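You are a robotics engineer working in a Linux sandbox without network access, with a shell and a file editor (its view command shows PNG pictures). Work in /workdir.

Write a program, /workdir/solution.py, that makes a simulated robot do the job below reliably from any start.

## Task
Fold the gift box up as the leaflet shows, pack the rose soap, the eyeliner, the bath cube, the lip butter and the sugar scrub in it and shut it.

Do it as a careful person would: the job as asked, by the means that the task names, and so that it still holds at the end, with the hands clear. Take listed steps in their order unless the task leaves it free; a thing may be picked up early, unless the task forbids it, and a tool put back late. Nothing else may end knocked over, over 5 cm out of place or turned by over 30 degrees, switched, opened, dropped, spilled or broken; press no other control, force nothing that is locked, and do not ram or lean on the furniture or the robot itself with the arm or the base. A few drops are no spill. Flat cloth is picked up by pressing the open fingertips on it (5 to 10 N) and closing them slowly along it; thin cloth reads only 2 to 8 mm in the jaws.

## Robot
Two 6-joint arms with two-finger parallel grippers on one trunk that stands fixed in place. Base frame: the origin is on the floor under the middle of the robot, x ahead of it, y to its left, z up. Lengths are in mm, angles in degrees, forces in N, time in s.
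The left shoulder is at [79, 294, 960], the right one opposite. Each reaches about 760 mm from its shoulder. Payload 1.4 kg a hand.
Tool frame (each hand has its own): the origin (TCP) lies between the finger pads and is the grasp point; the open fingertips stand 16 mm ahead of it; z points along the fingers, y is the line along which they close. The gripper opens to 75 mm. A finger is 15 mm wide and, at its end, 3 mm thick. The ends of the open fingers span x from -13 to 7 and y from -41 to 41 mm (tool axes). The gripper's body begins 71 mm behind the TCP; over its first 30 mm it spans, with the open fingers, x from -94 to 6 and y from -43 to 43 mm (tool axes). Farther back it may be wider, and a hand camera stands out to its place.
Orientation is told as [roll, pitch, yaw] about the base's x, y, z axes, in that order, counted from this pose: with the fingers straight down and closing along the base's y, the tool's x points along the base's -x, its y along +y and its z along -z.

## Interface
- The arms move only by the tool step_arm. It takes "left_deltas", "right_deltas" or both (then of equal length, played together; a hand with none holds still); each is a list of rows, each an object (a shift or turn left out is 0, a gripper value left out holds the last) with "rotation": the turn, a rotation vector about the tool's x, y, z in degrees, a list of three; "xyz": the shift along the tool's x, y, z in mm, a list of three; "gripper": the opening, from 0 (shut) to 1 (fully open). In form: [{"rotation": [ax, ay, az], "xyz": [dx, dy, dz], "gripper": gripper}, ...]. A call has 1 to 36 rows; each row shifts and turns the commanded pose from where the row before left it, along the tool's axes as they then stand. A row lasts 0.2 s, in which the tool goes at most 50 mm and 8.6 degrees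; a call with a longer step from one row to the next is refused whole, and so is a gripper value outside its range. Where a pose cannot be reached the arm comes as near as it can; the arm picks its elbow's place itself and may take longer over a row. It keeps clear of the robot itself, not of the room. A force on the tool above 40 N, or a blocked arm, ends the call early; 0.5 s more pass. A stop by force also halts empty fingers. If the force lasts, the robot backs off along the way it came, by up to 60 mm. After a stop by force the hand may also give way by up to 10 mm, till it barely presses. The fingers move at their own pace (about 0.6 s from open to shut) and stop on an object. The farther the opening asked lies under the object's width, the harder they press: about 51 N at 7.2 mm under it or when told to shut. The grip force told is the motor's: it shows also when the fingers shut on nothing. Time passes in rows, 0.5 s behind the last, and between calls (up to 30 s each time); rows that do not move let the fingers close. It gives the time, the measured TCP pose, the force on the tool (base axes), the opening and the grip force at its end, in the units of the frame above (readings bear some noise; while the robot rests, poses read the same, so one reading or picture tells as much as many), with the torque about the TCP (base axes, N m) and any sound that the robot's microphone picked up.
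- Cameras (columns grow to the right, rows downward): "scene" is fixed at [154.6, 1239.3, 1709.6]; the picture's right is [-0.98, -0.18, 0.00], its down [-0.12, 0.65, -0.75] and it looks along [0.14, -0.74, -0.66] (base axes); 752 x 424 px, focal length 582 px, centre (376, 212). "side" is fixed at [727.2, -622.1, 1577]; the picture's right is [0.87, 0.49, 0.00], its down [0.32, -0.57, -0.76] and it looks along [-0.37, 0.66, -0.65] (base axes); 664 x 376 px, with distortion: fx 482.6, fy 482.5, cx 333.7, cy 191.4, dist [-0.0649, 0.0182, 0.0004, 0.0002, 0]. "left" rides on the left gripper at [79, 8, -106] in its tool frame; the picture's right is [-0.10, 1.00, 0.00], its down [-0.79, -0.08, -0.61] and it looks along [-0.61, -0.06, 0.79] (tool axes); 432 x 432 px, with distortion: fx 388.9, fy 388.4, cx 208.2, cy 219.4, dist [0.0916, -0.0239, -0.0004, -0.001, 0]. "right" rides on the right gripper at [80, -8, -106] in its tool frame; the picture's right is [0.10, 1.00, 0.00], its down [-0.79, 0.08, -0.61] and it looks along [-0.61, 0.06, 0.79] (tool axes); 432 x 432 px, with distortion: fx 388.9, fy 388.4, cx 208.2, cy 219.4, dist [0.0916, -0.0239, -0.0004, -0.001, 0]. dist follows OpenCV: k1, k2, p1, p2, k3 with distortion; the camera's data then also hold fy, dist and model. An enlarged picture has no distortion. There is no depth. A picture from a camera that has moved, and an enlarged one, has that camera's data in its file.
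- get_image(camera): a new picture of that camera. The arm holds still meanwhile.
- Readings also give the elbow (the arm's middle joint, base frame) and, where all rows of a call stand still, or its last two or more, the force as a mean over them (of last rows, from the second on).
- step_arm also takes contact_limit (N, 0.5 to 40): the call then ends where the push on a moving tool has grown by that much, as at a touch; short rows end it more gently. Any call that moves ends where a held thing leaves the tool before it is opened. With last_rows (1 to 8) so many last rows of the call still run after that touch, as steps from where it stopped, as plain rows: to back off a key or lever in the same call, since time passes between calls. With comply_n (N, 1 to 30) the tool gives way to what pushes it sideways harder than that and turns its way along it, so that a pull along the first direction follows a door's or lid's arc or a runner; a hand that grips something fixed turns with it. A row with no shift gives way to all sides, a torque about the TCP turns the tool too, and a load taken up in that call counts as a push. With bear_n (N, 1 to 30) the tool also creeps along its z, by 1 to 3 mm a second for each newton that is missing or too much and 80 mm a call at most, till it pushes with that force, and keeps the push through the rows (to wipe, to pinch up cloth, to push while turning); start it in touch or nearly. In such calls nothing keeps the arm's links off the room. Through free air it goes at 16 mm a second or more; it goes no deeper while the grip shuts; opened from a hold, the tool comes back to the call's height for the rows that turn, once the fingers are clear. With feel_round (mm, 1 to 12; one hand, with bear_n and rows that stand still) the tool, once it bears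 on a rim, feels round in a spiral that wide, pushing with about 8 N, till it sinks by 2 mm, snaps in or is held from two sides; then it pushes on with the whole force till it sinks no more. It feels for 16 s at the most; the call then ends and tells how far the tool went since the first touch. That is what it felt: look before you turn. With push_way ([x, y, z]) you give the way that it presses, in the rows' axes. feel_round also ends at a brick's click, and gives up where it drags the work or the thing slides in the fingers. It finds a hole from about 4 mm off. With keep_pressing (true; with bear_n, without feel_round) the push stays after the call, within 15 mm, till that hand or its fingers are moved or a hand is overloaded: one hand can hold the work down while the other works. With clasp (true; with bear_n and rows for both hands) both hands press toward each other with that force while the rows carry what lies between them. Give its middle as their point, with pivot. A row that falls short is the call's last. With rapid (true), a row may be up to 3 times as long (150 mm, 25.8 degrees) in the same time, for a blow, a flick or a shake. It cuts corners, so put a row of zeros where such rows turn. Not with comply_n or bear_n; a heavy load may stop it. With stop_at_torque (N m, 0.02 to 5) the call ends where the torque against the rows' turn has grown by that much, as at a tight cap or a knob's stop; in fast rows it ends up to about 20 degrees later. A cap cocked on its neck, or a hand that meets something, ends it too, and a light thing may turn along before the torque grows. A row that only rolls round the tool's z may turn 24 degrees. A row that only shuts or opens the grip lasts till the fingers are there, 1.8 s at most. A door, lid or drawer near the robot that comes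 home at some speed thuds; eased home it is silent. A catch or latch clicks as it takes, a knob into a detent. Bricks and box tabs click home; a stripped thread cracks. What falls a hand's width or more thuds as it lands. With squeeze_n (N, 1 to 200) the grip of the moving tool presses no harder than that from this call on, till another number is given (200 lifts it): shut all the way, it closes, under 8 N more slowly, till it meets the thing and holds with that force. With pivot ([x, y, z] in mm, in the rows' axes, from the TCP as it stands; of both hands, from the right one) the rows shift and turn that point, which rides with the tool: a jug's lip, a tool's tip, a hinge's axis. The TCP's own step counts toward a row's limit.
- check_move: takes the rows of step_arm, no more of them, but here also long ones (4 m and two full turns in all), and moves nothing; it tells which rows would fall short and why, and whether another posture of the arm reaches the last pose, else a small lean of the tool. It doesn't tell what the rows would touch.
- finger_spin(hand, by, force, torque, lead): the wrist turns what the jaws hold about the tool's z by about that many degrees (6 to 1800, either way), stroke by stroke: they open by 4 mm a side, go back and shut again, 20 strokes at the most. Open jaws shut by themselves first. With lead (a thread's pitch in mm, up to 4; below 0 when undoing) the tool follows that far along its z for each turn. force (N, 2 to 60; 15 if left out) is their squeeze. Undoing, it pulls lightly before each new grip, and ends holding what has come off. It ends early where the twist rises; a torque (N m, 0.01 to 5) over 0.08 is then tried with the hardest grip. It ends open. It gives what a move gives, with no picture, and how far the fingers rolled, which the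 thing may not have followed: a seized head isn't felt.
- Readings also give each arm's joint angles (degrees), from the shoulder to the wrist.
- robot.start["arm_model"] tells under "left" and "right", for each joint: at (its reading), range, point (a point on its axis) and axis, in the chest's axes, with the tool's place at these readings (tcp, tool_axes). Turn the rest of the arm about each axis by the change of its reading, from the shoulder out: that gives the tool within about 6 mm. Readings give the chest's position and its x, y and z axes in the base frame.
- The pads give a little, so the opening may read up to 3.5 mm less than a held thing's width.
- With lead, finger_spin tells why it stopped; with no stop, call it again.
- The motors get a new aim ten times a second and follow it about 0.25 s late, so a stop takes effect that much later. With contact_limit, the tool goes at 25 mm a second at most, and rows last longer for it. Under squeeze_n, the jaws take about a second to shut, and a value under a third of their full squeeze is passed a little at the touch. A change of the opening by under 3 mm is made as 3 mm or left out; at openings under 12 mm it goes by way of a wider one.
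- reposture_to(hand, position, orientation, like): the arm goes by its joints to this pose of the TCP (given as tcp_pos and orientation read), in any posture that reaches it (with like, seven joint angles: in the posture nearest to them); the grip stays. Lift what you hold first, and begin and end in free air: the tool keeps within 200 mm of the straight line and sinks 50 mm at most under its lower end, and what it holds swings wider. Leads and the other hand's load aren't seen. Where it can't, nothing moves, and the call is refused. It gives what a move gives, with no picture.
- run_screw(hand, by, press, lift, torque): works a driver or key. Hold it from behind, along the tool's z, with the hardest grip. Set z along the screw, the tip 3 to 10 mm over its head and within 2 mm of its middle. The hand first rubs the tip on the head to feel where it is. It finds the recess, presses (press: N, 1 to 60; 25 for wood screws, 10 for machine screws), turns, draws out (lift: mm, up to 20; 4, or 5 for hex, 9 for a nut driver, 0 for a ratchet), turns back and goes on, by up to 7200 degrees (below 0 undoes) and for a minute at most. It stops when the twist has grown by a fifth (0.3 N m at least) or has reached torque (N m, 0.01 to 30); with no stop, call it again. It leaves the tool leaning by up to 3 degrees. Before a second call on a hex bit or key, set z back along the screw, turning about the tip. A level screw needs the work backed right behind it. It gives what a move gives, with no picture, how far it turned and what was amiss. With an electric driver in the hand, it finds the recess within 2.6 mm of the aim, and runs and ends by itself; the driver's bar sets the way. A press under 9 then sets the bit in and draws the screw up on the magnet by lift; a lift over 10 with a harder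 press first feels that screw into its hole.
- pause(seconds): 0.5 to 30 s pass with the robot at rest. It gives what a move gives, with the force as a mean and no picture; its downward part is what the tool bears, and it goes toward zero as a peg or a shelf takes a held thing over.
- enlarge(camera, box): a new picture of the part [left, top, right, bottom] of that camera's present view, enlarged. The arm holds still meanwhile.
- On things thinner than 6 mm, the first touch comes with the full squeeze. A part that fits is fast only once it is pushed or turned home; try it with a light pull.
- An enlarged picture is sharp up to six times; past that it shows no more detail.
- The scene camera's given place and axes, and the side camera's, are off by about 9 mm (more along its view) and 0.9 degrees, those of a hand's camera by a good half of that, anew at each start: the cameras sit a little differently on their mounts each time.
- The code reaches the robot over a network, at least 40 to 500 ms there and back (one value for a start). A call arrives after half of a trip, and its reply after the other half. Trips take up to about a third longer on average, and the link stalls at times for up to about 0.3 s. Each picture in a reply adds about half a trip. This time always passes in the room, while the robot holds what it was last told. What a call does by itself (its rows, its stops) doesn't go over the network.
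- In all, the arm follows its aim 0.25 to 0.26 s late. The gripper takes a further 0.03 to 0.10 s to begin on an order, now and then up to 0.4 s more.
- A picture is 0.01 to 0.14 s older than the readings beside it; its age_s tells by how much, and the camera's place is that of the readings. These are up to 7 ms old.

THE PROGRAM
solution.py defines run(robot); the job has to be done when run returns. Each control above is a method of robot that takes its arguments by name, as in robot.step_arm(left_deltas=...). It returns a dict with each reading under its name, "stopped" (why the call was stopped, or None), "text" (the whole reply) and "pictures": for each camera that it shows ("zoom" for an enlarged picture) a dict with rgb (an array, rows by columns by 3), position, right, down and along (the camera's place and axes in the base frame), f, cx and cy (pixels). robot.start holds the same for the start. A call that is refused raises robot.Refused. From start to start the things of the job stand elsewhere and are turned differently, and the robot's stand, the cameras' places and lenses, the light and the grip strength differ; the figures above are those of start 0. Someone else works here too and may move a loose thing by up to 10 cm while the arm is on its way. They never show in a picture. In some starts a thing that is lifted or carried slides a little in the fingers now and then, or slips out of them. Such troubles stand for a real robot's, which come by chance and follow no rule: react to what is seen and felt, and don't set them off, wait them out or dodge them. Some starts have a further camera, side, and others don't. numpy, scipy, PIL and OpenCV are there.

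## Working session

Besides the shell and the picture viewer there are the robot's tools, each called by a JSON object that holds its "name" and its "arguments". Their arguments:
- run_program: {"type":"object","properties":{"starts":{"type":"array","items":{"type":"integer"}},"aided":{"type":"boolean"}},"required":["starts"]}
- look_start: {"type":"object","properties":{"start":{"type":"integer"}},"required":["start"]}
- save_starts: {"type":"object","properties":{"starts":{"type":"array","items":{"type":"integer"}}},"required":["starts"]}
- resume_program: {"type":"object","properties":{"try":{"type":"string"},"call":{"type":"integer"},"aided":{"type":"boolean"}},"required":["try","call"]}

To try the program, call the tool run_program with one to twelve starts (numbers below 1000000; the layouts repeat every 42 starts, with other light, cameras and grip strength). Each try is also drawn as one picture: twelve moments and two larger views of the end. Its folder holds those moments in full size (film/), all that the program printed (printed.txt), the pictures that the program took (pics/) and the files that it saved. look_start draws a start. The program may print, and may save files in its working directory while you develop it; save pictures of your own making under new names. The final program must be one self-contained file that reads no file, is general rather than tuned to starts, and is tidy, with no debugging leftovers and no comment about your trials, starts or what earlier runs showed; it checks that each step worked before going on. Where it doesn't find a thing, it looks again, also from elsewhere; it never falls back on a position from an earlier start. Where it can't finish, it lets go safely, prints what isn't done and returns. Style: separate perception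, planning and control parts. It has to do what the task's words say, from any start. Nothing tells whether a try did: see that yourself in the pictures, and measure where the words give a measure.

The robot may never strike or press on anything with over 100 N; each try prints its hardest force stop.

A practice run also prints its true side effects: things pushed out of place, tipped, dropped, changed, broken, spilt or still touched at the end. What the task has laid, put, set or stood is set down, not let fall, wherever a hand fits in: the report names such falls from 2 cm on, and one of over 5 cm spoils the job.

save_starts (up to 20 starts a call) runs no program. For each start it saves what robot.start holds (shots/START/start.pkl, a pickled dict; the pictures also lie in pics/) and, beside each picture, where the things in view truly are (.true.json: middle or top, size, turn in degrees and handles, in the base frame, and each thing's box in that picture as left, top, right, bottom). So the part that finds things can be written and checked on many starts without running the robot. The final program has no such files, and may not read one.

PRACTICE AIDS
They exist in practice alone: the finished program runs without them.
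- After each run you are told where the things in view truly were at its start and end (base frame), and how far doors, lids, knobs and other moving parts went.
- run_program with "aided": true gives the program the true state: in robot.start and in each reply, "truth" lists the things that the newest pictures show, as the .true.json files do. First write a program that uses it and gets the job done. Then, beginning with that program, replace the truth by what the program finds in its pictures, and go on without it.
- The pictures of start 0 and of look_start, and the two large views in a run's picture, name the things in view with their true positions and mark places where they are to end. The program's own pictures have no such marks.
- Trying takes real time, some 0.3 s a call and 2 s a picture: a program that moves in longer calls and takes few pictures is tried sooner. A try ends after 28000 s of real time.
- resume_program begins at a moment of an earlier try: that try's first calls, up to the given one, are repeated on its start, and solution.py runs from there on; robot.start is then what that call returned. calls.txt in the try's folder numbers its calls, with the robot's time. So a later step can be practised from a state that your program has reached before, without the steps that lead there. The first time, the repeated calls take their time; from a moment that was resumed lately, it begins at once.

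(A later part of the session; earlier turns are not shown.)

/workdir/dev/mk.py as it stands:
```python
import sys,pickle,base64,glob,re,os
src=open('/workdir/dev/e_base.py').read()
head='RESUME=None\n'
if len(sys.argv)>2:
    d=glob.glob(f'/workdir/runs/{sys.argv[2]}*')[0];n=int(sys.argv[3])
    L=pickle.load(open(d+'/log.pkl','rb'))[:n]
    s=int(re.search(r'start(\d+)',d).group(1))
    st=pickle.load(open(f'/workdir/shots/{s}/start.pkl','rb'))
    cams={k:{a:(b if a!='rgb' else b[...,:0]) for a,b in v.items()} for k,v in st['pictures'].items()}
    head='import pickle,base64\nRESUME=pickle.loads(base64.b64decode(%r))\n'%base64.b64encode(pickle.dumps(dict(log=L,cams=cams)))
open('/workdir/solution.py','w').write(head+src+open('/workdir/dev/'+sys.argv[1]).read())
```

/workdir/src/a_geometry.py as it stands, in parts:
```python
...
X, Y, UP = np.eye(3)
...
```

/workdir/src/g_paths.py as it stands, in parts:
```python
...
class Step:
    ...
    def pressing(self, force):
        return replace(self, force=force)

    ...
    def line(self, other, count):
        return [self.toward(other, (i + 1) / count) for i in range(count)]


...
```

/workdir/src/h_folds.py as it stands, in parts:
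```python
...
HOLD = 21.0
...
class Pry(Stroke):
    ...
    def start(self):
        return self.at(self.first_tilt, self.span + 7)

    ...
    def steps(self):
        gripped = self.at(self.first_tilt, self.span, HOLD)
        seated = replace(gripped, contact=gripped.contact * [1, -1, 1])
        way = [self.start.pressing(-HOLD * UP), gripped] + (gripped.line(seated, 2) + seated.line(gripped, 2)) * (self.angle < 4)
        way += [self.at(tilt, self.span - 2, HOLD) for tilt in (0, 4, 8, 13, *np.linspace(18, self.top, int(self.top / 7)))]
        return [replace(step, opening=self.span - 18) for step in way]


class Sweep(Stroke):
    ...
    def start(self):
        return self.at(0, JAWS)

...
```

```bash
cd /workdir; cat src/k_hands.py src/m_job.py; for f in dev2/harness.py dev2/common.py dev2/mk.py dev2/x4.py tmp/fake.py tmp/lg.sh tmp/wl.py tmp/lib.py; do echo "#### $f"; cat $f; done
```

```text
# ======================================================================================
# Control: arms and cameras
# ======================================================================================

class Trouble(Exception):
    """A step could not be done."""


class Hands:
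    """Drives the arms to true poses, and takes pictures."""

    def __init__(self, robot, belief):
        self.robot, self.belief, self.reading = robot, belief, dict(robot.start)
        self.aims = {side: self.posture(side) for side in SIGN}
        self.trims = {side: np.zeros(6) for side in SIGN}
        self.jaws = {side: self.width(side) for side in SIGN}
        self.progress = 0
        self.samples = {name: self._view(name, picture) for name, picture in robot.start["pictures"].items()}

    def posture(self, side):
        return np.delete(np.array(self.reading[side + "_joint angles"], float), 2)

    def width(self, side):
        return self.reading[side + "_width"]

    def strain(self, side):
        """The torques with which the joints press on something."""
        return (self.aims[side] - self.trims[side] - self.posture(side)) / MOTOR_GIVE

    def pose(self, side):
        return self.belief.model(side).pose(self.posture(side) - GEAR_GIVE * self.strain(side))

    def step(self, side):
        return Step(self.pose(side), self.jaws[side])

    def picture(self, name, box=None):
        reply = self._call("enlarge", camera=name, box=box) if box else self._call("get_image", camera=name)
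        return self._view(name, reply["pictures"]["zoom" if box else name])

    def wait(self, seconds):
        if seconds:
            self._call("pause", seconds=seconds)

    def travel(self, side, path, opening):
        """Go through free air by way of some postures."""
        self.trims[side] = np.zeros(6)
        last = path[-1] + ((path[-2] if len(path) > 1 else self.aims[side]) - path[-1]) * 0.03
        if not self._play({side: [(posture, opening) for posture in path[:-1] + [last, path[-1]]]}):
            raise Trouble(f"the {side} arm was stopped on its way")

    def follow(self, ways, **options):
        """Take one hand or both through steps, each in a row or more; tells whether they went all the way."""
        return self._play({side: [(self._aim(side, step), step.opening) for step in steps]
                           for side, steps in ways.items()}, **options)

    def insist(self, ways, **options):
        """Like follow, but it goes on where the robot stops because the card has slid in the jaws."""
        while not self.follow(ways, **options):
            if "left the tool" not in str(self.reading["stopped"]):
                return False
            ways = {side: steps[min(self.progress, len(steps) - 1):] for side, steps in ways.items()}
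        return True

    def move(self, side, step, pace=30.0, **options):
        """Go straight to a step, by `pace` mm a row."""
        start = self.step(side)
        shift, angle = start.pose.gap(step.pose)
        return self.follow({side: start.line(step, int(max(shift / pace, angle / 7)) + 1)}, **options)

    def settle(self, side, step, tolerance=1.0):
        """Work off what the joints' friction leaves between a free hand and its goal."""
        model = self.belief.model(side)
        goal = model.posture(step.pose, exact=True)
        for _ in range(4):
            shift, angle = model.pose(self.posture(side)).gap(step.pose)
            if shift < tolerance and angle < 0.6 * tolerance:
                break
            self.trims[side] = np.clip(self.trims[side] + goal - self.posture(side), -2.5, 2.5)
            self.follow({side: [step]})

    def touch(self, side, step):
        """Come down till the hand's contact point lightly touches; tells how much higher than the step it does."""
        above = step.shifted(9 * UP)
        self.move(side, above)
        self.settle(side, above)
        depth = 0.5 + 5 / self.belief.model(side).stiffness(self.posture(side))
        way = above.line(step.shifted(-depth * UP), 4)
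        for _ in range(4):
            self.follow({side: way})
            height = self.pose(side).at(step.contact)[2] - step.pose.at(step.contact)[2]
            if self.reading[side + "_wrist_force"][2] > 4:
                break
            way = [way[-1].shifted(-2 * UP)]
        return height

    def _aim(self, side, step):
        model = self.belief.model(side)
        posture = model.posture(step.pose, exact=True)
        return posture + model.give(posture, step.force, step.contact) + self.trims[side]

    def _play(self, ways, **options):
        rows, ends = {side: [] for side in ways}, []
        aims, jaws = dict(self.aims), dict(self.jaws)
        for goals in zip(*ways.values()):
            goals = dict(zip(ways, goals))
            for count in itertools.count(1):
                parts = {side: self._rows(side, aims[side], goal[0], count) for side, goal in goals.items()}
                if all(np.linalg.norm(row["xyz"]) < 48 and np.linalg.norm(row["rotation"]) < 8.4
                       for part in parts.values() for row in part):
                    break
            for side, (aim, opening) in goals.items():
                if abs(opening - ways[side][-1][1]) < 3:
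                    opening = ways[side][-1][1]
                if abs(opening - jaws[side]) >= 3 or (opening != jaws[side] and opening in (0, JAWS)):
                    parts[side][0]["gripper"], jaws[side] = float(np.clip(opening / JAWS, 0, 1)), opening
                rows[side] += parts[side]
                aims[side] = aim
            ends.append(len(rows[side]))
        for first in range(0, ends[-1], 36):
            reply = self._call("step_arm", **{side + "_deltas": rows[side][first:first + 36] for side in rows}, **options)
            if reply["stopped"] or "out of reach" in reply["text"]:
                for side in ways:
                    self.aims[side], self.trims[side], self.jaws[side] = self.posture(side), np.zeros(6), self.width(side)
                row = re.search(r"in row (\d+)", str(reply["stopped"]))
                self.progress = np.searchsorted(ends, first + int(row[1]) if row else ends[-1])
                return False
        self.aims, self.jaws = aims, jaws
        return True

    @staticmethod
    def _rows(side, start, goal, count):
        if np.array_equal(start, goal):
            return [{"xyz": [0.0] * 3, "rotation": [0.0] * 3} for _ in range(count)]
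        poses = [hand_pose(side, posture).backed(TIP_AHEAD) for posture in np.linspace(start, goal, count + 1)]
        return [{"xyz": ((b.point - a.point) @ a.axes).tolist(), "rotation": turn_vector(a.axes.T @ b.axes).tolist()}
                for a, b in zip(poses, poses[1:])]

    def _call(self, tool, **arguments):
        reply = getattr(self.robot, tool)(**arguments)
        self.reading.update(reply)
        return reply

    def _view(self, name, picture):
        return View(name, picture, {side: self.posture(side) for side in SIGN}, {side: self.width(side) for side in SIGN})


# ======================================================================================
# Control: the job
# ======================================================================================

class Worker:
    """Keeps the picture of the table up to date, and brings the hands to where they work."""

    def __init__(self, robot):
        self.belief = Belief()
        self.hands = Hands(robot, self.belief)
        self.gifts, self.leaflet, self.calibrated = all_gifts(), None, set()

    @property
    def box(self):
        return self.belief.box

    @property
    def world(self):
        return World(self.box, self.leaflet, [gift for gift in self.gifts if gift.place is not None],
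                     {side: self.belief.model(side) for side in SIGN}, {side: self.hands.posture(side) for side in SIGN},
                     dict(self.hands.jaws), {side: 0 if side in self.calibrated else 20 for side in SIGN})

    def travel(self, side, posture, opening):
        path = self.world.route(side, posture, max(opening, self.hands.jaws[side]))
        if path is None:
            raise Trouble(f"the {side} arm finds no free way")
        self.hands.travel(side, path, opening)

    def go(self, side, step):
        self.travel(side, self.belief.model(side).posture(step.pose, exact=True), step.opening)

    def park(self, side):
        self.travel(side, PARKED, self.hands.jaws[side])

    def look(self, name, reach=0.0):
        return self.belief.update(self.hands.picture(name), reach)

    def calibrate(self, side, count=5):
        """Look at the box from the postures that tell most about the arm's errors."""
        for _ in range(count):
            postures = lookouts(self.world, side, self.box.corners())
            gains = [self.belief.promise(self.hands.samples[side].moved(posture))[0]
                     - 0.02 * np.abs((posture - self.hands.posture(side)) * JOINT_COST).max() for posture in postures]
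            self.travel(side, postures[np.argmax(gains)], JAWS)
            self.look(side)
        self.calibrated.add(side)


class Folder(Worker):
    """Folds the box."""

    def stroke(self, stroke, seconds=0.0):
        """Make a stroke, and stay at its peak for some seconds so that the crease sets."""
        side, hands = stroke.side, self.hands
        stroke = replace(stroke, hinge=stroke.hinge + UP * hands.touch(side, stroke.start))
        if hands.insist({side: stroke.press() + stroke.steps()}, squeeze_n=stroke.squeeze):
            hands.wait(seconds)
            hands.insist({side: stroke.release()}, squeeze_n=200)
        else:
            hands.move(side, replace(hands.step(side), opening=JAWS), squeeze_n=200)
            hands.move(side, hands.step(side).shifted(UP * HOVER))

    def hold(self, hold):
        side, step = hold.side, hold.steps[0]
        self.go(side, hold.hover)
        free = step.pressing(NO_FORCE)
        rise = UP * self.hands.touch(side, free)
        self.hands.follow({side: free.shifted(rise).line(step.shifted(rise), 4)[1:]})

    def let_go(self, side):
        step = self.hands.step(side)
        self.hands.follow({side: [step, step] + step.line(step.shifted(UP * HOVER), 3)})

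    def begin(self, move):
        self.go(move.side, move.hover)
        self.hands.settle(move.side, move.hover, 2.0)
        self.hands.move(move.side, move.steps[0])
#### dev2/harness.py


# ---------------- dev harness ----------------
import pickle, time, traceback, sys
np.set_printoptions(precision=1, suppress=True, linewidth=200)
LOGF = open('log.txt', 'w'); say = print
def print(*a): say(*a, file=LOGF, flush=True)
DEV = dict(calls=0, views=[], marks={}, log=[], truth={})
def tname(n): return n.replace('gift box ','').replace(' wall','').replace('wall ','').replace('lid wing','wing').replace('lid flap','tuck')
def short(n): return ''.join(w[0] for w in n.split()) if ' ' in n else n[:3]
_call0 = Hands._call
def _call(self, tool, **a):
    r = _call0(self, tool, **a); DEV['calls'] += 1
    for t in r.get('truth') or []: DEV['truth'][tname(t['name'])] = dict(t, call=DEV['calls'])
    DEV['log'].append(dict(call=DEV['calls'], tool=tool, r={k: v for k, v in self.reading.items() if k not in ('pictures', 'arm_model')}))
    if r.get('stopped') or 'out of reach' in r.get('text', ''): print('  STOP', DEV['calls'], str(r['stopped'])[:90], [x[:150] for x in r['text'].split('\n') if 'reach' in x])
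    snd = [x for x in r.get('text', '').split('\n') if any(w in x.lower() for w in ('sound', 'click', 'thud', 'heard'))]
    if snd: print('  SOUND', DEV['calls'], snd)
    return r
Hands._call = _call
def tangles(): return {n: t['now'] for n, t in DEV['truth'].items() if 'now' in t}
def tplace():
    g = DEV['truth'].get('gift box'); return np.array([*g['centre'][:2], g['yaw']]) if g else np.zeros(3)
def tstr():
    g = DEV['truth'].get('gift box')
    if not g: return ''
    return '%d,%d,%d%s ' % (*tplace(), ' T%d' % g['tilt'] if g['tilt'] else '') + ' '.join('%s=%.0f%s' % (short(n), a, '' if DEV['truth'][n]['call'] == DEV['calls'] else '?') for n, a in sorted(tangles().items()) if abs(a) > 1.5 and (DEV['truth'][n]['call'] == DEV['calls'] or VERBOSE > 1))
def show(job, side, tag=''):
    h = job.hands; P = h.pose(side); p = job.box.local(P.point); y = P.axes[:, 1]
    print(' ', tag, '#%d t%.0f' % (DEV['calls'], h.reading['time']), side[0], p, 'tilt%.1f' % np.degrees(np.arcsin(y[2] * np.sign(y @ (P.point - job.box.centre)))), 'F', np.round(h.reading[side + '_wrist_force']).astype(int), 'w%.1f/%.0f g%.0f' % (h.width(side), h.jaws[side], h.reading[side + '_grip_force']), '|', tstr())
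VERBOSE = 1
JOB = []
_follow0 = Hands.follow
def _follow(self, ways, **k):
    r = _follow0(self, ways, **k)
    if JOB and VERBOSE > 0 and max(map(len, ways.values())) > 2:
        for side in ways: show(JOB[0], side, sys._getframe(1).f_code.co_name[:6])
    return r
Hands.follow = _follow
_play0 = Hands._play
def _play(self, ways, **k):
    r = _play0(self, ways, **k)
    if not r and 'body' in self.reading['text']:
        for side, w in ways.items():
            d = np.array([beyond_trunk(arm_spheres(side, a, o))[~UPPER_ARM] - RADII[~UPPER_ARM] for a, o in w]); i = d.min(0).argmin()
            print('   trunk', d.min(1), 'sphere', (SPHERE_CENTRE[~UPPER_ARM][i] - ZERO_HAND.point) @ ZERO_HAND.axes, SPHERE_LINK[~UPPER_ARM][i], 'aim', w[-1][0])
    return r
Hands._play = _play
_view0 = Hands._view
def _view(self, name, picture):
    v = _view0(self, name, picture); v.call = DEV['calls']; v.meta = {k: x for k, x in picture.items() if k != 'rgb'}; v.jpg = cv2.imencode('.png', picture['rgb'])[1]
    return v
Hands._view = _view
_update0 = Belief.update
def _update(self, view, *a, **k):
    rec = dict(call=view.call, name=view.name, meta=view.meta, png=view.jpg, postures=view.postures, openings=view.openings, mean=self.mean.copy(), cov=self.covariance.copy(), args=(a, k), truth=copy.deepcopy(DEV['truth']))
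    DEV['views'].append(rec); s = _update0(self, view, *a, **k); rec['after'] = self.mean.copy(); rec['share'] = s
    if VERBOSE > 0:
        T = tangles(); d = ' '.join('%s%+.0f' % (short(n), self.box[n] - T[n]) for n in T if n in INDEX and DEV['truth'][n]['call'] == DEV['calls'] and abs(self.box[n] - T[n]) > 4)
        print('  look #%d %s %.2f' % (view.call, view.name, s), self.box.place - tplace(), d)
    return s
Belief.update = _update
def mark(job, tag):
    h = job.hands
    DEV['marks'][DEV['calls']] = pickle.dumps(dict(tag=tag, mean=job.belief.mean, cov=job.belief.covariance, aims=h.aims, trims=h.trims, jaws=h.jaws, truth=DEV['truth'],
        reading={k: v for k, v in h.reading.items() if k not in ('pictures', 'arm_model', 'truth')}, start=DEV['start'],
        gifts=[dict(vars(g)) for g in job.gifts], job={k: v for k, v in vars(job).items() if k not in ('belief', 'hands', 'gifts')}))
    print('MARK', tag, DEV['calls'], 't%.0f' % h.reading['time'], tstr())
class _Start:
    def __init__(s, robot, start): s.robot, s.start, s.Refused = robot, start, robot.Refused
    def __getattr__(s, k): return getattr(s.robot, k)
def begin(robot, cls):
    if RESUME is None:
        st = robot.start
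        DEV['start'] = {**{k: v for k, v in st.items() if k not in ('pictures', 'arm_model', 'truth')}, 'pictures': {n: {**p, 'rgb': p['rgb'].shape} for n, p in st['pictures'].items()}}
        for t in st.get('truth') or []: DEV['truth'][tname(t['name'])] = dict(t, call=0)
        return cls(robot)
    R = pickle.loads(RESUME[1]); DEV['calls'] = RESUME[0]; DEV['start'] = R['start']; DEV['truth'] = R['truth']
    job = cls(_Start(robot, {**R['start'], 'pictures': {n: {**p, 'rgb': np.zeros(p['rgb'], np.uint8)} for n, p in R['start']['pictures'].items()}}))
    h = job.hands; h.reading.update(R['reading']); h.reading.update(robot.start); h.aims, h.trims, h.jaws = R['aims'], R['trims'], R['jaws']
    job.belief.mean, job.belief.covariance = R['mean'], R['cov']; vars(job).update(R['job'])
    for g, d in zip(job.gifts, R['gifts']): vars(g).update(d)
    return job
def true_gifts(job):
    for g in job.gifts:
        t = DEV['truth'].get(g.name)
        if t: g.place = np.array([*t['centre'][:2], t['yaw']]) + np.r_[(job.box.place - tplace())[:2], 0]; g.level = t['foot_top_z'][0]
def true_angles(job, spread=2):
    for n, a in tangles().items():
        if n in INDEX and abs(job.box[n] - a) > 1.5 and DEV['truth'][n]['call'] == DEV['calls']: job.belief.expect_angle(n, a, spread)
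def dump():
    pickle.dump({k: DEV[k] for k in ('views', 'marks', 'log')}, open('dev.pkl', 'wb'))
def wrap_run(body, cls):
    def run(robot):
        try: JOB.append(begin(robot, cls)); body(JOB[0])
        except Exception: print(traceback.format_exc()); say(traceback.format_exc()[-300:])
        finally: dump()
    return run
def snap(job, name, tag, box=None):
    h = job.hands; r = h._call('enlarge', camera=name, box=box) if box else h._call('get_image', camera=name)
    DEV['snaps'] = DEV.get('snaps', 0) + 1
    cv2.imwrite('s%03d_%s.png' % (DEV['snaps'], tag), r['pictures']['zoom' if box else name]['rgb'][..., ::-1])
#### dev2/common.py
def setup(job):
    v = job.hands.samples['scene']; job.belief.find_blank(v); job.belief.update(v)
    job.leaflet = find_leaflet(v, job.belief.camera(v))[0]; true_gifts(job)
    job.calibrate('left'); job.park('left'); job.calibrate('right'); job.park('right'); true_gifts(job); mark(job, 'calibrated')
def fold(job, name, goal, tries=6, secs=8):
    flap = FLAPS[name]; h = job.hands; fails = 0
    for i in range(tries):
        if flap.angle(job.box) >= goal or fails > 1: break
        st = plan_stroke(job.world, flap)
        if st is None: print('NO PLAN', name); break
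        job.go(st.side, st.hover); job.look(st.side)
        st = plan_stroke(job.world, flap) or st
        print(type(st).__name__, name, 'ang %.0f in %.0f top %d lean %d flip %d K %.1f' % (st.angle, st.inside, st.top, st.lean, st.flip, job.world.stiffness(st.side, st.start)), 'to %.0f' % st.peak)
        job.stroke(st, secs if st.peak == flap.peak else 0)
        job.belief.expect_place(job.box.place, 8, 3); true_angles(job); job.look(st.side)
        fails += flap.angle(job.box) < st.angle + 3
    mark(job, name)
def mstr(job, m): p = m.steps[0].pose; return '%s at %s z %s x %s' % (m.side[0], job.box.local(p.point).astype(int), np.round(p.axes[:, 2] @ job.box.axes, 1), np.round(p.axes[:, 0] @ job.box.axes, 1))
def ear(job, name, peak=150):
    h = job.hands; box = job.box
    spots = [(n, u, v, c) for u in (0, -55, 55) for n, v, c in (('inner', -180, 0 if 'front' in name else 6), ('front', -115, 99 if 'front' in name else 0))]
    t = time.time(); pair = plan_pair(job.world, holds_on(box, 'right', [s for s in spots if s[3] < 50], 22), ear_pushes(box, 'left', name, peak))
    if pair is None: return print('NO PLAN', name)
    hold, move = pair; print('ear', name, '%.1fs' % (time.time() - t), mstr(job, hold), mstr(job, move))
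    if job.world.with_arm('left', h.posture('left'), 0).room('right', hold.key_steps(), hold.work) < 0: job.park('left')
    job.hold(hold); job.begin(move)
    h.follow({'left': move.steps}); h.wait(2); show(job, 'left', 'peak')
    back = [s.pressing(NO_FORCE) for s in move.steps[-2:-8:-1]]
    h.follow({'left': back + back[-1].line(back[-1].shifted(UP * 60), 2)})
    job.let_go('right'); job.belief.expect_place(job.box.place, 8, 3); true_angles(job); job.look('left'); mark(job, name)
#### dev2/mk.py
import sys,pickle,glob
src=''.join(open(f).read() for f in sorted(glob.glob('/workdir/src/*.py')))
if len(sys.argv)>1:
    res=None
    if len(sys.argv)>2:
        d=glob.glob(f'/workdir/runs/{sys.argv[2]}*');assert len(d)==1,d
        M=pickle.load(open(d[0]+'/dev.pkl','rb'))['marks'];n=int(sys.argv[3]);res=(n,M[n])
    src+=open('/workdir/dev2/harness.py').read()+'RESUME=%r\n'%(res,)+open('/workdir/dev2/common.py').read()+open('/workdir/dev2/'+sys.argv[1]).read()
open('/workdir/solution.py','w').write(src);compile(src,'s','exec')
#### dev2/x4.py
def body(job):
    if RESUME is None: setup(job)
    for name in ('left side', 'right side'): fold(job, name, 76)
    for name in ('left back ear', 'right back ear', 'right front ear', 'left front ear'): ear(job, name)
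    job.park('right'); fold(job, 'inner', 12)
run = wrap_run(body, Folder)
#### tmp/fake.py
# dry run with a perfect fake robot (no pictures of use)
import sys,runpy,pickle,numpy as np,os,json,glob
os.chdir('/workdir/tmp')
G=runpy.run_path('/workdir/solution.py');G=G['Hands'].__init__.__globals__
s=int(sys.argv[1]);st=pickle.load(open(f'/workdir/shots/{s}/start.pkl','rb'))
T={}
for f in glob.glob(f'/workdir/shots/{s}/pics/*.true.json'):
    for t in json.load(open(f))['things']: T[t['name']]=t
st['truth']=list(T.values())
class R:
    Refused=RuntimeError
    def __init__(s):
        s.start=st;s.r={k:v for k,v in st.items() if k not in('pictures','truth')};s.r['stopped']=None;s.r['text']=''
        if G.get('RESUME'): s.r.update(pickle.loads(G['RESUME'][1])['reading']);s.start=dict(s.r)
        s.p={h:G['hand_pose'](h,np.delete(np.array(s.r[h+'_joint angles']),2)).backed(16) for h in('left','right')}
    def step_arm(s,**k):
        for h in s.p:
            rows=k.get(h+'_deltas',[]);assert len(rows)<=36
            for r in rows:
                p=s.p[h];s.p[h]=G['Pose'](p.at(np.array(r['xyz'])),p.axes@G['turn'](r['rotation']))
                if 'gripper' in r: s.r[h+'_width']=75*r['gripper']
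                q=G['solve_joints'](h,s.p[h].backed(-16));s.r[h+'_joint angles']=list(np.insert(q,2,0))
                if G['joint_room'](q)<0: print('LIMIT',q)
        s.r['time']+=.2*max(len(k.get(h+'_deltas',[])) for h in s.p)+.7;return dict(s.r)
    def get_image(s,camera): return dict(s.r,pictures={camera:st['pictures'][camera]})
    def enlarge(s,camera,box): return dict(s.r,pictures={'zoom':st['pictures'][camera]})
    def pause(s,seconds): return dict(s.r)
G['Worker'].look=lambda *a,**k:0.9
_f=G['Folder'].stroke
def _st(job,st,*a):
    _f(job,st,*a)
    for c in st.flap.creases: job.belief.expect_angle(c,(G['rest_angle'](st.peak)+2)/len(st.flap.creases),2)
G['Folder'].stroke=_st;G['true_angles']=lambda *a:0
G['run'](R())
#### tmp/lg.sh
#!/bin/bash
# tmp/lg.sh runprefix [grep -v pattern]
for d in /workdir/runs/$1*; do echo "== $(basename $d)"; grep -v -E "${2:-move #|look #}" $d/log.txt | sed -E 's/ \| [0-9]*,[0-9]*,[-0-9]*/|/; s/ +/ /g' | cut -c1-125; done
#### tmp/wl.py
exec(open('/workdir/tmp/t11.py').read().split('if __name__')[0])
import os
if not os.path.exists('/workdir/tmp/layouts.pkl'):
    Ls={}
    for s in range(42):
        st=start(s);B=Belief();v=mkview('scene',st['pictures']['scene'],st);B.find_blank(v);B.update(v);T=truth(s);g=T['gift box']
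        lf=find_leaflet(v,B.camera(v))[0];lf[:2]+=np.array(g['centre'][:2])-B.box.place[:2]
        Ls[s]=dict(box=[*g['centre'][:2],g['yaw']],leaflet=lf,gifts={x.name:[*T[x.name]['centre'][:2],T[x.name]['yaw']] for x in all_gifts()})
    pickle.dump(Ls,open('/workdir/tmp/layouts.pkl','wb'))
Ls=pickle.load(open('/workdir/tmp/layouts.pkl','rb'))
def mkworld(s,**k):
    L=Ls[s];G=all_gifts()
    for g in G: g.place=np.array(L['gifts'][g.name],float)
    return World(Box.blank(*L['box']).bent(k),L['leaflet'],G,{h:ArmModel(h,np.zeros(17)) for h in SIGN},{h:PARKED for h in SIGN},{h:75. for h in SIGN},{h:0 for h in SIGN})
#### tmp/lib.py
import glob,pickle,sys
for f in sorted(glob.glob('/workdir/src/[a-y]_*.py')): exec(compile(open(f).read(),f,'exec'))
from PIL import Image
np.set_printoptions(precision=1,suppress=True,linewidth=200)
def start(s): return pickle.load(open(f'/workdir/shots/{s}/start.pkl','rb'))
def truth(s):
    import json
    T={}
    for f in glob.glob(f'/workdir/shots/{s}/pics/*.true.json'):
        for t in json.load(open(f))['things']: T[t['name']]=t
    return T
def montage(ims,cols,out='/workdir/tmp/m.png'):
    h=max(i.shape[0] for i in ims);w=max(i.shape[1] for i in ims);M=np.zeros((h*((len(ims)+cols-1)//cols),w*cols,3),np.uint8)
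    for k,i in enumerate(ims): M[k//cols*h:k//cols*h+i.shape[0],k%cols*w:k%cols*w+i.shape[1]]=i
    Image.fromarray(M).save(out)
```

```bash
cd /workdir; python3 - <<'E'
p='src/h_folds.py';s=open(p).read()
s=s.replace("""        way = [self.start.pressing(-HOLD * UP), gripped] + (gripped.line(seated, 2) + seated.line(gripped, 2)) * (self.angle < 4)
""","""        way = [self.start.pressing(-HOLD * UP), gripped]
        if self.angle < 4:
            way += gripped.line(seated, 2) + seated.line(gripped, 2)
""")
open(p,'w').write(s)
E
python3 dev2/mk.py x4.py && time python3 tmp/fake.py 41; grep -v -E "move #|look #|touch #|insist #" tmp/log.txt | cut -c1-200
```

```text
MARK calibrated 12 t21 411,112,10 
Pry left side ang -0 in 2 top 45 lean 0 flip -1 K 2.4 to 45
Pry left side ang 21 in 2 top 45 lean 0 flip -1 K 2.3 to 66
Sweep left side ang 35 in 25 top 40 lean 0 flip -1 K 2.1 to 132
MARK left side 36 t66 411,112,10 
Pry right side ang 0 in 2 top 50 lean 0 flip 1 K 1.0 to 50
Sweep right side ang 25 in 20 top 45 lean 0 flip 1 K 1.1 to 137
MARK right side 52 t95 411,112,10 
ear left back ear 0.2s r at [   0 -115    2] z [ 0.  0. -1.] x [-1.   0.2  0. ] l at [-106  114   19] z [-0.  -0.3 -0.9] x [ 0.  -0.9  0.3]
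  hold #60 t111 r [   0.8 -128.1  -29.8] tilt3.5 F [0 0 0] w0.0/0 g0 | 411,112,10 
  ear #63 t119 l [-70.3  51.4  24.3] tilt1.7 F [0 0 0] w0.0/0 g0 | 411,112,10 
  peak #64 t119 l [-70.3  51.4  24.3] tilt1.7 F [0 0 0] w0.0/0 g0 | 411,112,10 
  ear #65 t121 l [-48.   98.3  87.1] tilt0.0 F [0 0 0] w0.0/0 g0 | 411,112,10 
  let_go #66 t123 r [   0.7 -128.2   42.1] tilt3.5 F [0 0 0] w0.0/0 g0 | 411,112,10 
MARK left back ear 66 t123 411,112,10 
ear right back ear 0.2s r at [ -55 -115    2] z [ 0.  0. -1.] x [-0.4  0.9  0. ] l at [105 113  18] z [ 0.  0. -1.] x [-0. -1.  0.]
  hold #73 t132 r [ -62.  -141.4  -25.8] tilt2.7 F [0 0 0] w0.0/0 g0 | 411,112,10 
  ear #76 t139 l [69.5 49.8 26.8] tilt1.9 F [0 0 0] w0.0/0 g0 | 411,112,10 
  peak #77 t139 l [69.5 49.8 26.8] tilt1.9 F [0 0 0] w0.0/0 g0 | 411,112,10 
  ear #78 t141 l [46.2 98.7 87.5] tilt-0.0 F [0 0 0] w0.0/0 g0 | 411,112,10 
  let_go #79 t143 r [ -62.1 -141.4   46.2] tilt2.7 F [0 0 0] w0.0/0 g0 | 411,112,10 
MARK right back ear 79 t143 411,112,10 
ear right front ear 0.1s r at [ -54 -180    2] z [ 0.  0. -1.] x [-0.4  0.9  0. ] l at [ 109 -121   20] z [ 0.2 -0.4 -0.9] x [-0.9  0.4 -0.3]
  hold #86 t151 r [ -62.6 -204.   -22.7] tilt2.9 F [0 0 0] w0.0/0 g0 | 411,112,10 
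  ear #89 t160 l [ 65.1 -40.6  22.3] tilt12.6 F [0 0 0] w0.0/0 g0 | 411,112,10 
  peak #90 t160 l [ 65.1 -40.6  22.3] tilt12.6 F [0 0 0] w0.0/0 g0 | 411,112,10 
  ear #91 t162 l [ 48.5 -96.4  90.4] tilt15.0 F [0 0 0] w0.0/0 g0 | 411,112,10 
  let_go #92 t164 r [ -62.7 -204.    49.2] tilt2.9 F [0 0 0] w0.0/0 g0 | 411,112,10 
MARK right front ear 92 t164 411,112,10 
ear left front ear 0.2s r at [  55 -180    2] z [ 0.  0. -1.] x [-0.4  0.9  0. ] l at [-105 -114   14] z [ 0.2 -0.3 -0.9] x [ 0.1  0.9 -0.3]
  hold #100 t176 r [  44.  -203.6  -32.5] tilt3.8 F [0 0 0] w0.0/0 g0 | 411,112,10 
  ear #103 t186 l [-71.4 -47.9  24. ] tilt-12.8 F [0 0 0] w0.0/0 g0 | 411,112,10 
  peak #104 t186 l [-71.4 -47.9  24. ] tilt-12.8 F [0 0 0] w0.0/0 g0 | 411,112,10 
  ear #105 t188 l [-48.5 -98.1  91.2] tilt-15.0 F [0 0 0] w0.0/0 g0 | 411,112,10 
  let_go #106 t190 r [  43.9 -203.6   39.5] tilt3.9 F [0 0 0] w0.0/0 g0 | 411,112,10 
MARK left front ear 106 t190 411,112,10 
Pry inner ang -0 in 2 top 50 lean 15 flip -1 K 1.0 to 50
MARK inner 115 t210 411,112,10 
real	0m6.699s
user	0m7.522s
sys	0m0.196s
```

{"name": "run_program", "arguments": {"starts": [41,28], "aided": true}}

```text
start 41: the program ran to its end; ended at 404 s after 206 calls; force stops 2, the hardest at 50 N; side effects: none; picture: runs/032_start41/film.png
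truly, at the start (base frame, mm): gift box middle [411.0, 112.0, 741.0], turned 10.0 degrees; rose soap middle [337.0, -253.0, 750.0], turned -133.0 degrees; gift box inside top [410.0, 114.0, 743.0], turned 10.0 degrees; eyeliner middle [428.0, -165.0, 749.0], turned 24.0 degrees; bath cube middle [513.0, -164.0, 750.0], turned 62.0 degrees; lip butter middle [505.0, -251.0, 749.0], turned 114.0 degrees; sugar scrub middle [630.0, -242.0, 750.0], turned 136.0 degrees; gift box left front ear middle [323.0, -17.0, 741.0], turned to -0.0 degrees (shut 90.0, open 0.0); gift box left side middle [304.0, 94.0, 741.0], turned to -0.0 degrees (shut 90.0, open 0.0); gift box front wall middle [430.0, 1.0, 741.0], turned to -0.0 degrees (shut 90.0, open 0.0); gift box wall top middle [435.0, -29.0, 741.0], turned to -0.0 degrees (shut 90.0, open 0.0); gift box left back ear middle [285.0, 205.0, 741.0], turned to 0.0 degrees (shut 90.0, open 0.0); gift box inner wall middle [440.0, -58.0, 741.0], turned to -0.0 degrees (shut 90.0, open 0.0); gift box back wall middle [392.0, 224.0, 741.0], turned to -0.0 degrees (shut 90.0, open 0.0); gift box right front ear middle [536.0, 19.0, 741.0], turned to -0.0 degrees (shut 90.0, open 0.0); gift box right side middle [517.0, 130.0, 741.0], turned to -0.0 degrees (shut 90.0, open 0.0)
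truly, at the end (base frame, mm): gift box middle [389.0, 111.0, 742.0], turned 11.0 degrees; rose soap middle [337.0, -253.0, 750.0], turned -133.0 degrees; gift box inside top [389.0, 113.0, 743.0], turned 11.0 degrees; eyeliner middle [428.0, -165.0, 749.0], turned 24.0 degrees; bath cube middle [513.0, -164.0, 750.0], turned 62.0 degrees; lip butter middle [505.0, -251.0, 749.0], turned 114.0 degrees; sugar scrub middle [630.0, -242.0, 750.0], turned 136.0 degrees; gift box inner wall middle [422.0, -58.0, 743.0], turned to 3.0 degrees (shut 90.0, open 0.0); gift box wall top middle [417.0, -29.0, 742.0], turned to 0.4 degrees (shut 90.0, open 0.0); gift box front wall middle [411.0, 0.0, 742.0], turned to -0.0 degrees (shut 90.0, open 0.0); gift box left front ear middle [346.0, 21.0, 774.0], turned to 96.3 degrees (shut 90.0, open 0.0); gift box right front ear middle [463.0, 41.0, 774.0], turned to 89.2 degrees (shut 90.0, open 0.0); gift box left side middle [303.0, 94.0, 767.0], turned to 76.4 degrees (shut 90.0, open 0.0); gift box right side middle [475.0, 128.0, 767.0], turned to 76.8 degrees (shut 90.0, open 0.0); gift box left back ear middle [315.0, 178.0, 774.0], turned to 97.0 degrees (shut 90.0, open 0.0); gift box right back ear middle [430.0, 207.0, 774.0], turned to 84.9 degrees (shut 90.0, open 0.0)
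truly, parts that move: gift box left front ear turns from 90 (shut) to 0 (open) degrees: -0 at the start, -13.3 to 170.7 on the way, 96.3 at the end; gift box left side turns from 90 (shut) to 0 (open) degrees: -0 at the start, -0 to 141 on the way, 76.4 at the end; gift box front wall turns from 90 (shut) to 0 (open) degrees: -0 at the start, -0.1 to 0.4 on the way, -0 at the end; gift box wall top turns from 90 (shut) to 0 (open) degrees: -0 at the start, -0.2 to 14.3 on the way, 0.4 at the end; gift box left back ear turns from 90 (shut) to 0 (open) degrees: 0 at the start, -13.2 to 172 on the way, 97 at the end; gift box inner wall turns from 90 (shut) to 0 (open) degrees: -0 at the start, -0 to 18.8 on the way, 3 at the end; gift box back wall turns from 90 (shut) to 0 (open) degrees: -0 at the start, -0 to 0.1 on the way, 0 at the end; gift box right front ear turns from 90 (shut) to 0 (open) degrees: -0 at the start, -26 to 158.8 on the way, 89.2 at the end

start 28: the program ran to its end; ended at 372 s after 185 calls; force stops 1, the hardest at 40 N; side effects: none; picture: runs/032_start28/film.png
truly, at the start (base frame, mm): gift box middle [392.0, 109.0, 741.0], turned -7.0 degrees; rose soap middle [429.0, -223.0, 750.0], turned -128.0 degrees; gift box inside top [392.0, 110.0, 743.0], turned -7.0 degrees; eyeliner middle [626.0, -139.0, 749.0], turned -136.0 degrees; bath cube middle [538.0, -172.0, 750.0], turned 163.0 degrees; lip butter middle [353.0, -156.0, 749.0], turned 66.0 degrees; sugar scrub middle [634.0, -308.0, 750.0], turned 85.0 degrees; gift box left side middle [285.0, 121.0, 741.0], turned to -0.0 degrees (shut 90.0, open 0.0); gift box left front ear middle [272.0, 9.0, 741.0], turned to -0.0 degrees (shut 90.0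, open 0.0); gift box front wall middle [379.0, -4.0, 741.0], turned to -0.0 degrees (shut 90.0, open 0.0); gift box left back ear middle [298.0, 233.0, 741.0], turned to 0.0 degrees (shut 90.0, open 0.0); gift box back wall middle [405.0, 221.0, 741.0], turned to -0.0 degrees (shut 90.0, open 0.0); gift box wall top middle [376.0, -34.0, 741.0], turned to -0.0 degrees (shut 90.0, open 0.0); gift box inner wall middle [372.0, -63.0, 741.0], turned to -0.0 degrees (shut 90.0, open 0.0); gift box right side middle [500.0, 96.0, 741.0], turned to -0.0 degrees (shut 90.0, open 0.0); gift box right front ear middle [487.0, -16.0, 741.0], turned to -0.0 degrees (shut 90.0, open 0.0)
truly, at the end (base frame, mm): gift box middle [305.0, 157.0, 742.0], turned 4.0 degrees; rose soap middle [429.0, -223.0, 750.0], turned -128.0 degrees; gift box inside top [305.0, 158.0, 743.0], turned 4.0 degrees; eyeliner middle [626.0, -139.0, 749.0], turned -136.0 degrees; bath cube middle [538.0, -172.0, 750.0], turned 163.0 degrees; lip butter middle [353.0, -156.0, 749.0], turned 66.0 degrees; sugar scrub middle [634.0, -308.0, 750.0], turned 85.0 degrees; gift box inner wall middle [317.0, -14.0, 749.0], turned to 17.6 degrees (shut 90.0, open 0.0); gift box wall top middle [315.0, 14.0, 742.0], turned to 0.5 degrees (shut 90.0, open 0.0); gift box front wall middle [313.0, 44.0, 742.0], turned to -0.4 degrees (shut 90.0, open 0.0); gift box left front ear middle [223.0, 38.0, 767.0], turned to -0.8 degrees (shut 90.0, open 0.0); gift box right front ear middle [407.0, 51.0, 765.0], turned to -1.3 degrees (shut 90.0, open 0.0); gift box left side middle [216.0, 150.0, 767.0], turned to 72.5 degrees (shut 90.0, open 0.0); gift box right side middle [398.0, 163.0, 766.0], turned to 64.2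 degrees (shut 90.0, open 0.0); gift box left back ear middle [238.0, 234.0, 776.0], turned to 91.7 degrees (shut 90.0, open 0.0); gift box back wall middle [298.0, 270.0, 741.0], turned to 0.1 degrees (shut 90.0, open 0.0)
truly, parts that move: gift box left side turns from 90 (shut) to 0 (open) degrees: -0 at the start, -0 to 134.7 on the way, 72.5 at the end; gift box left front ear turns from 90 (shut) to 0 (open) degrees: -0 at the start, -0.9 to -0 on the way, -0.8 at the end; gift box front wall turns from 90 (shut) to 0 (open) degrees: -0 at the start, -0.4 to 0.4 on the way, -0.4 at the end; gift box left back ear turns from 90 (shut) to 0 (open) degrees: 0 at the start, -0.9 to 164.1 on the way, 91.7 at the end; gift box back wall turns from 90 (shut) to 0 (open) degrees: -0 at the start, -2 to 0.1 on the way, 0.1 at the end; gift box wall top turns from 90 (shut) to 0 (open) degrees: -0 at the start, -0.2 to 7.1 on the way, 0.5 at the end; gift box inner wall turns from 90 (shut) to 0 (open) degrees: -0 at the start, -0 to 44.8 on the way, 17.6 at the end; gift box right side turns from 90 (shut) to 0 (open) degrees: -0 at the start, -0 to 142 on the way, 64.2 at the end
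```

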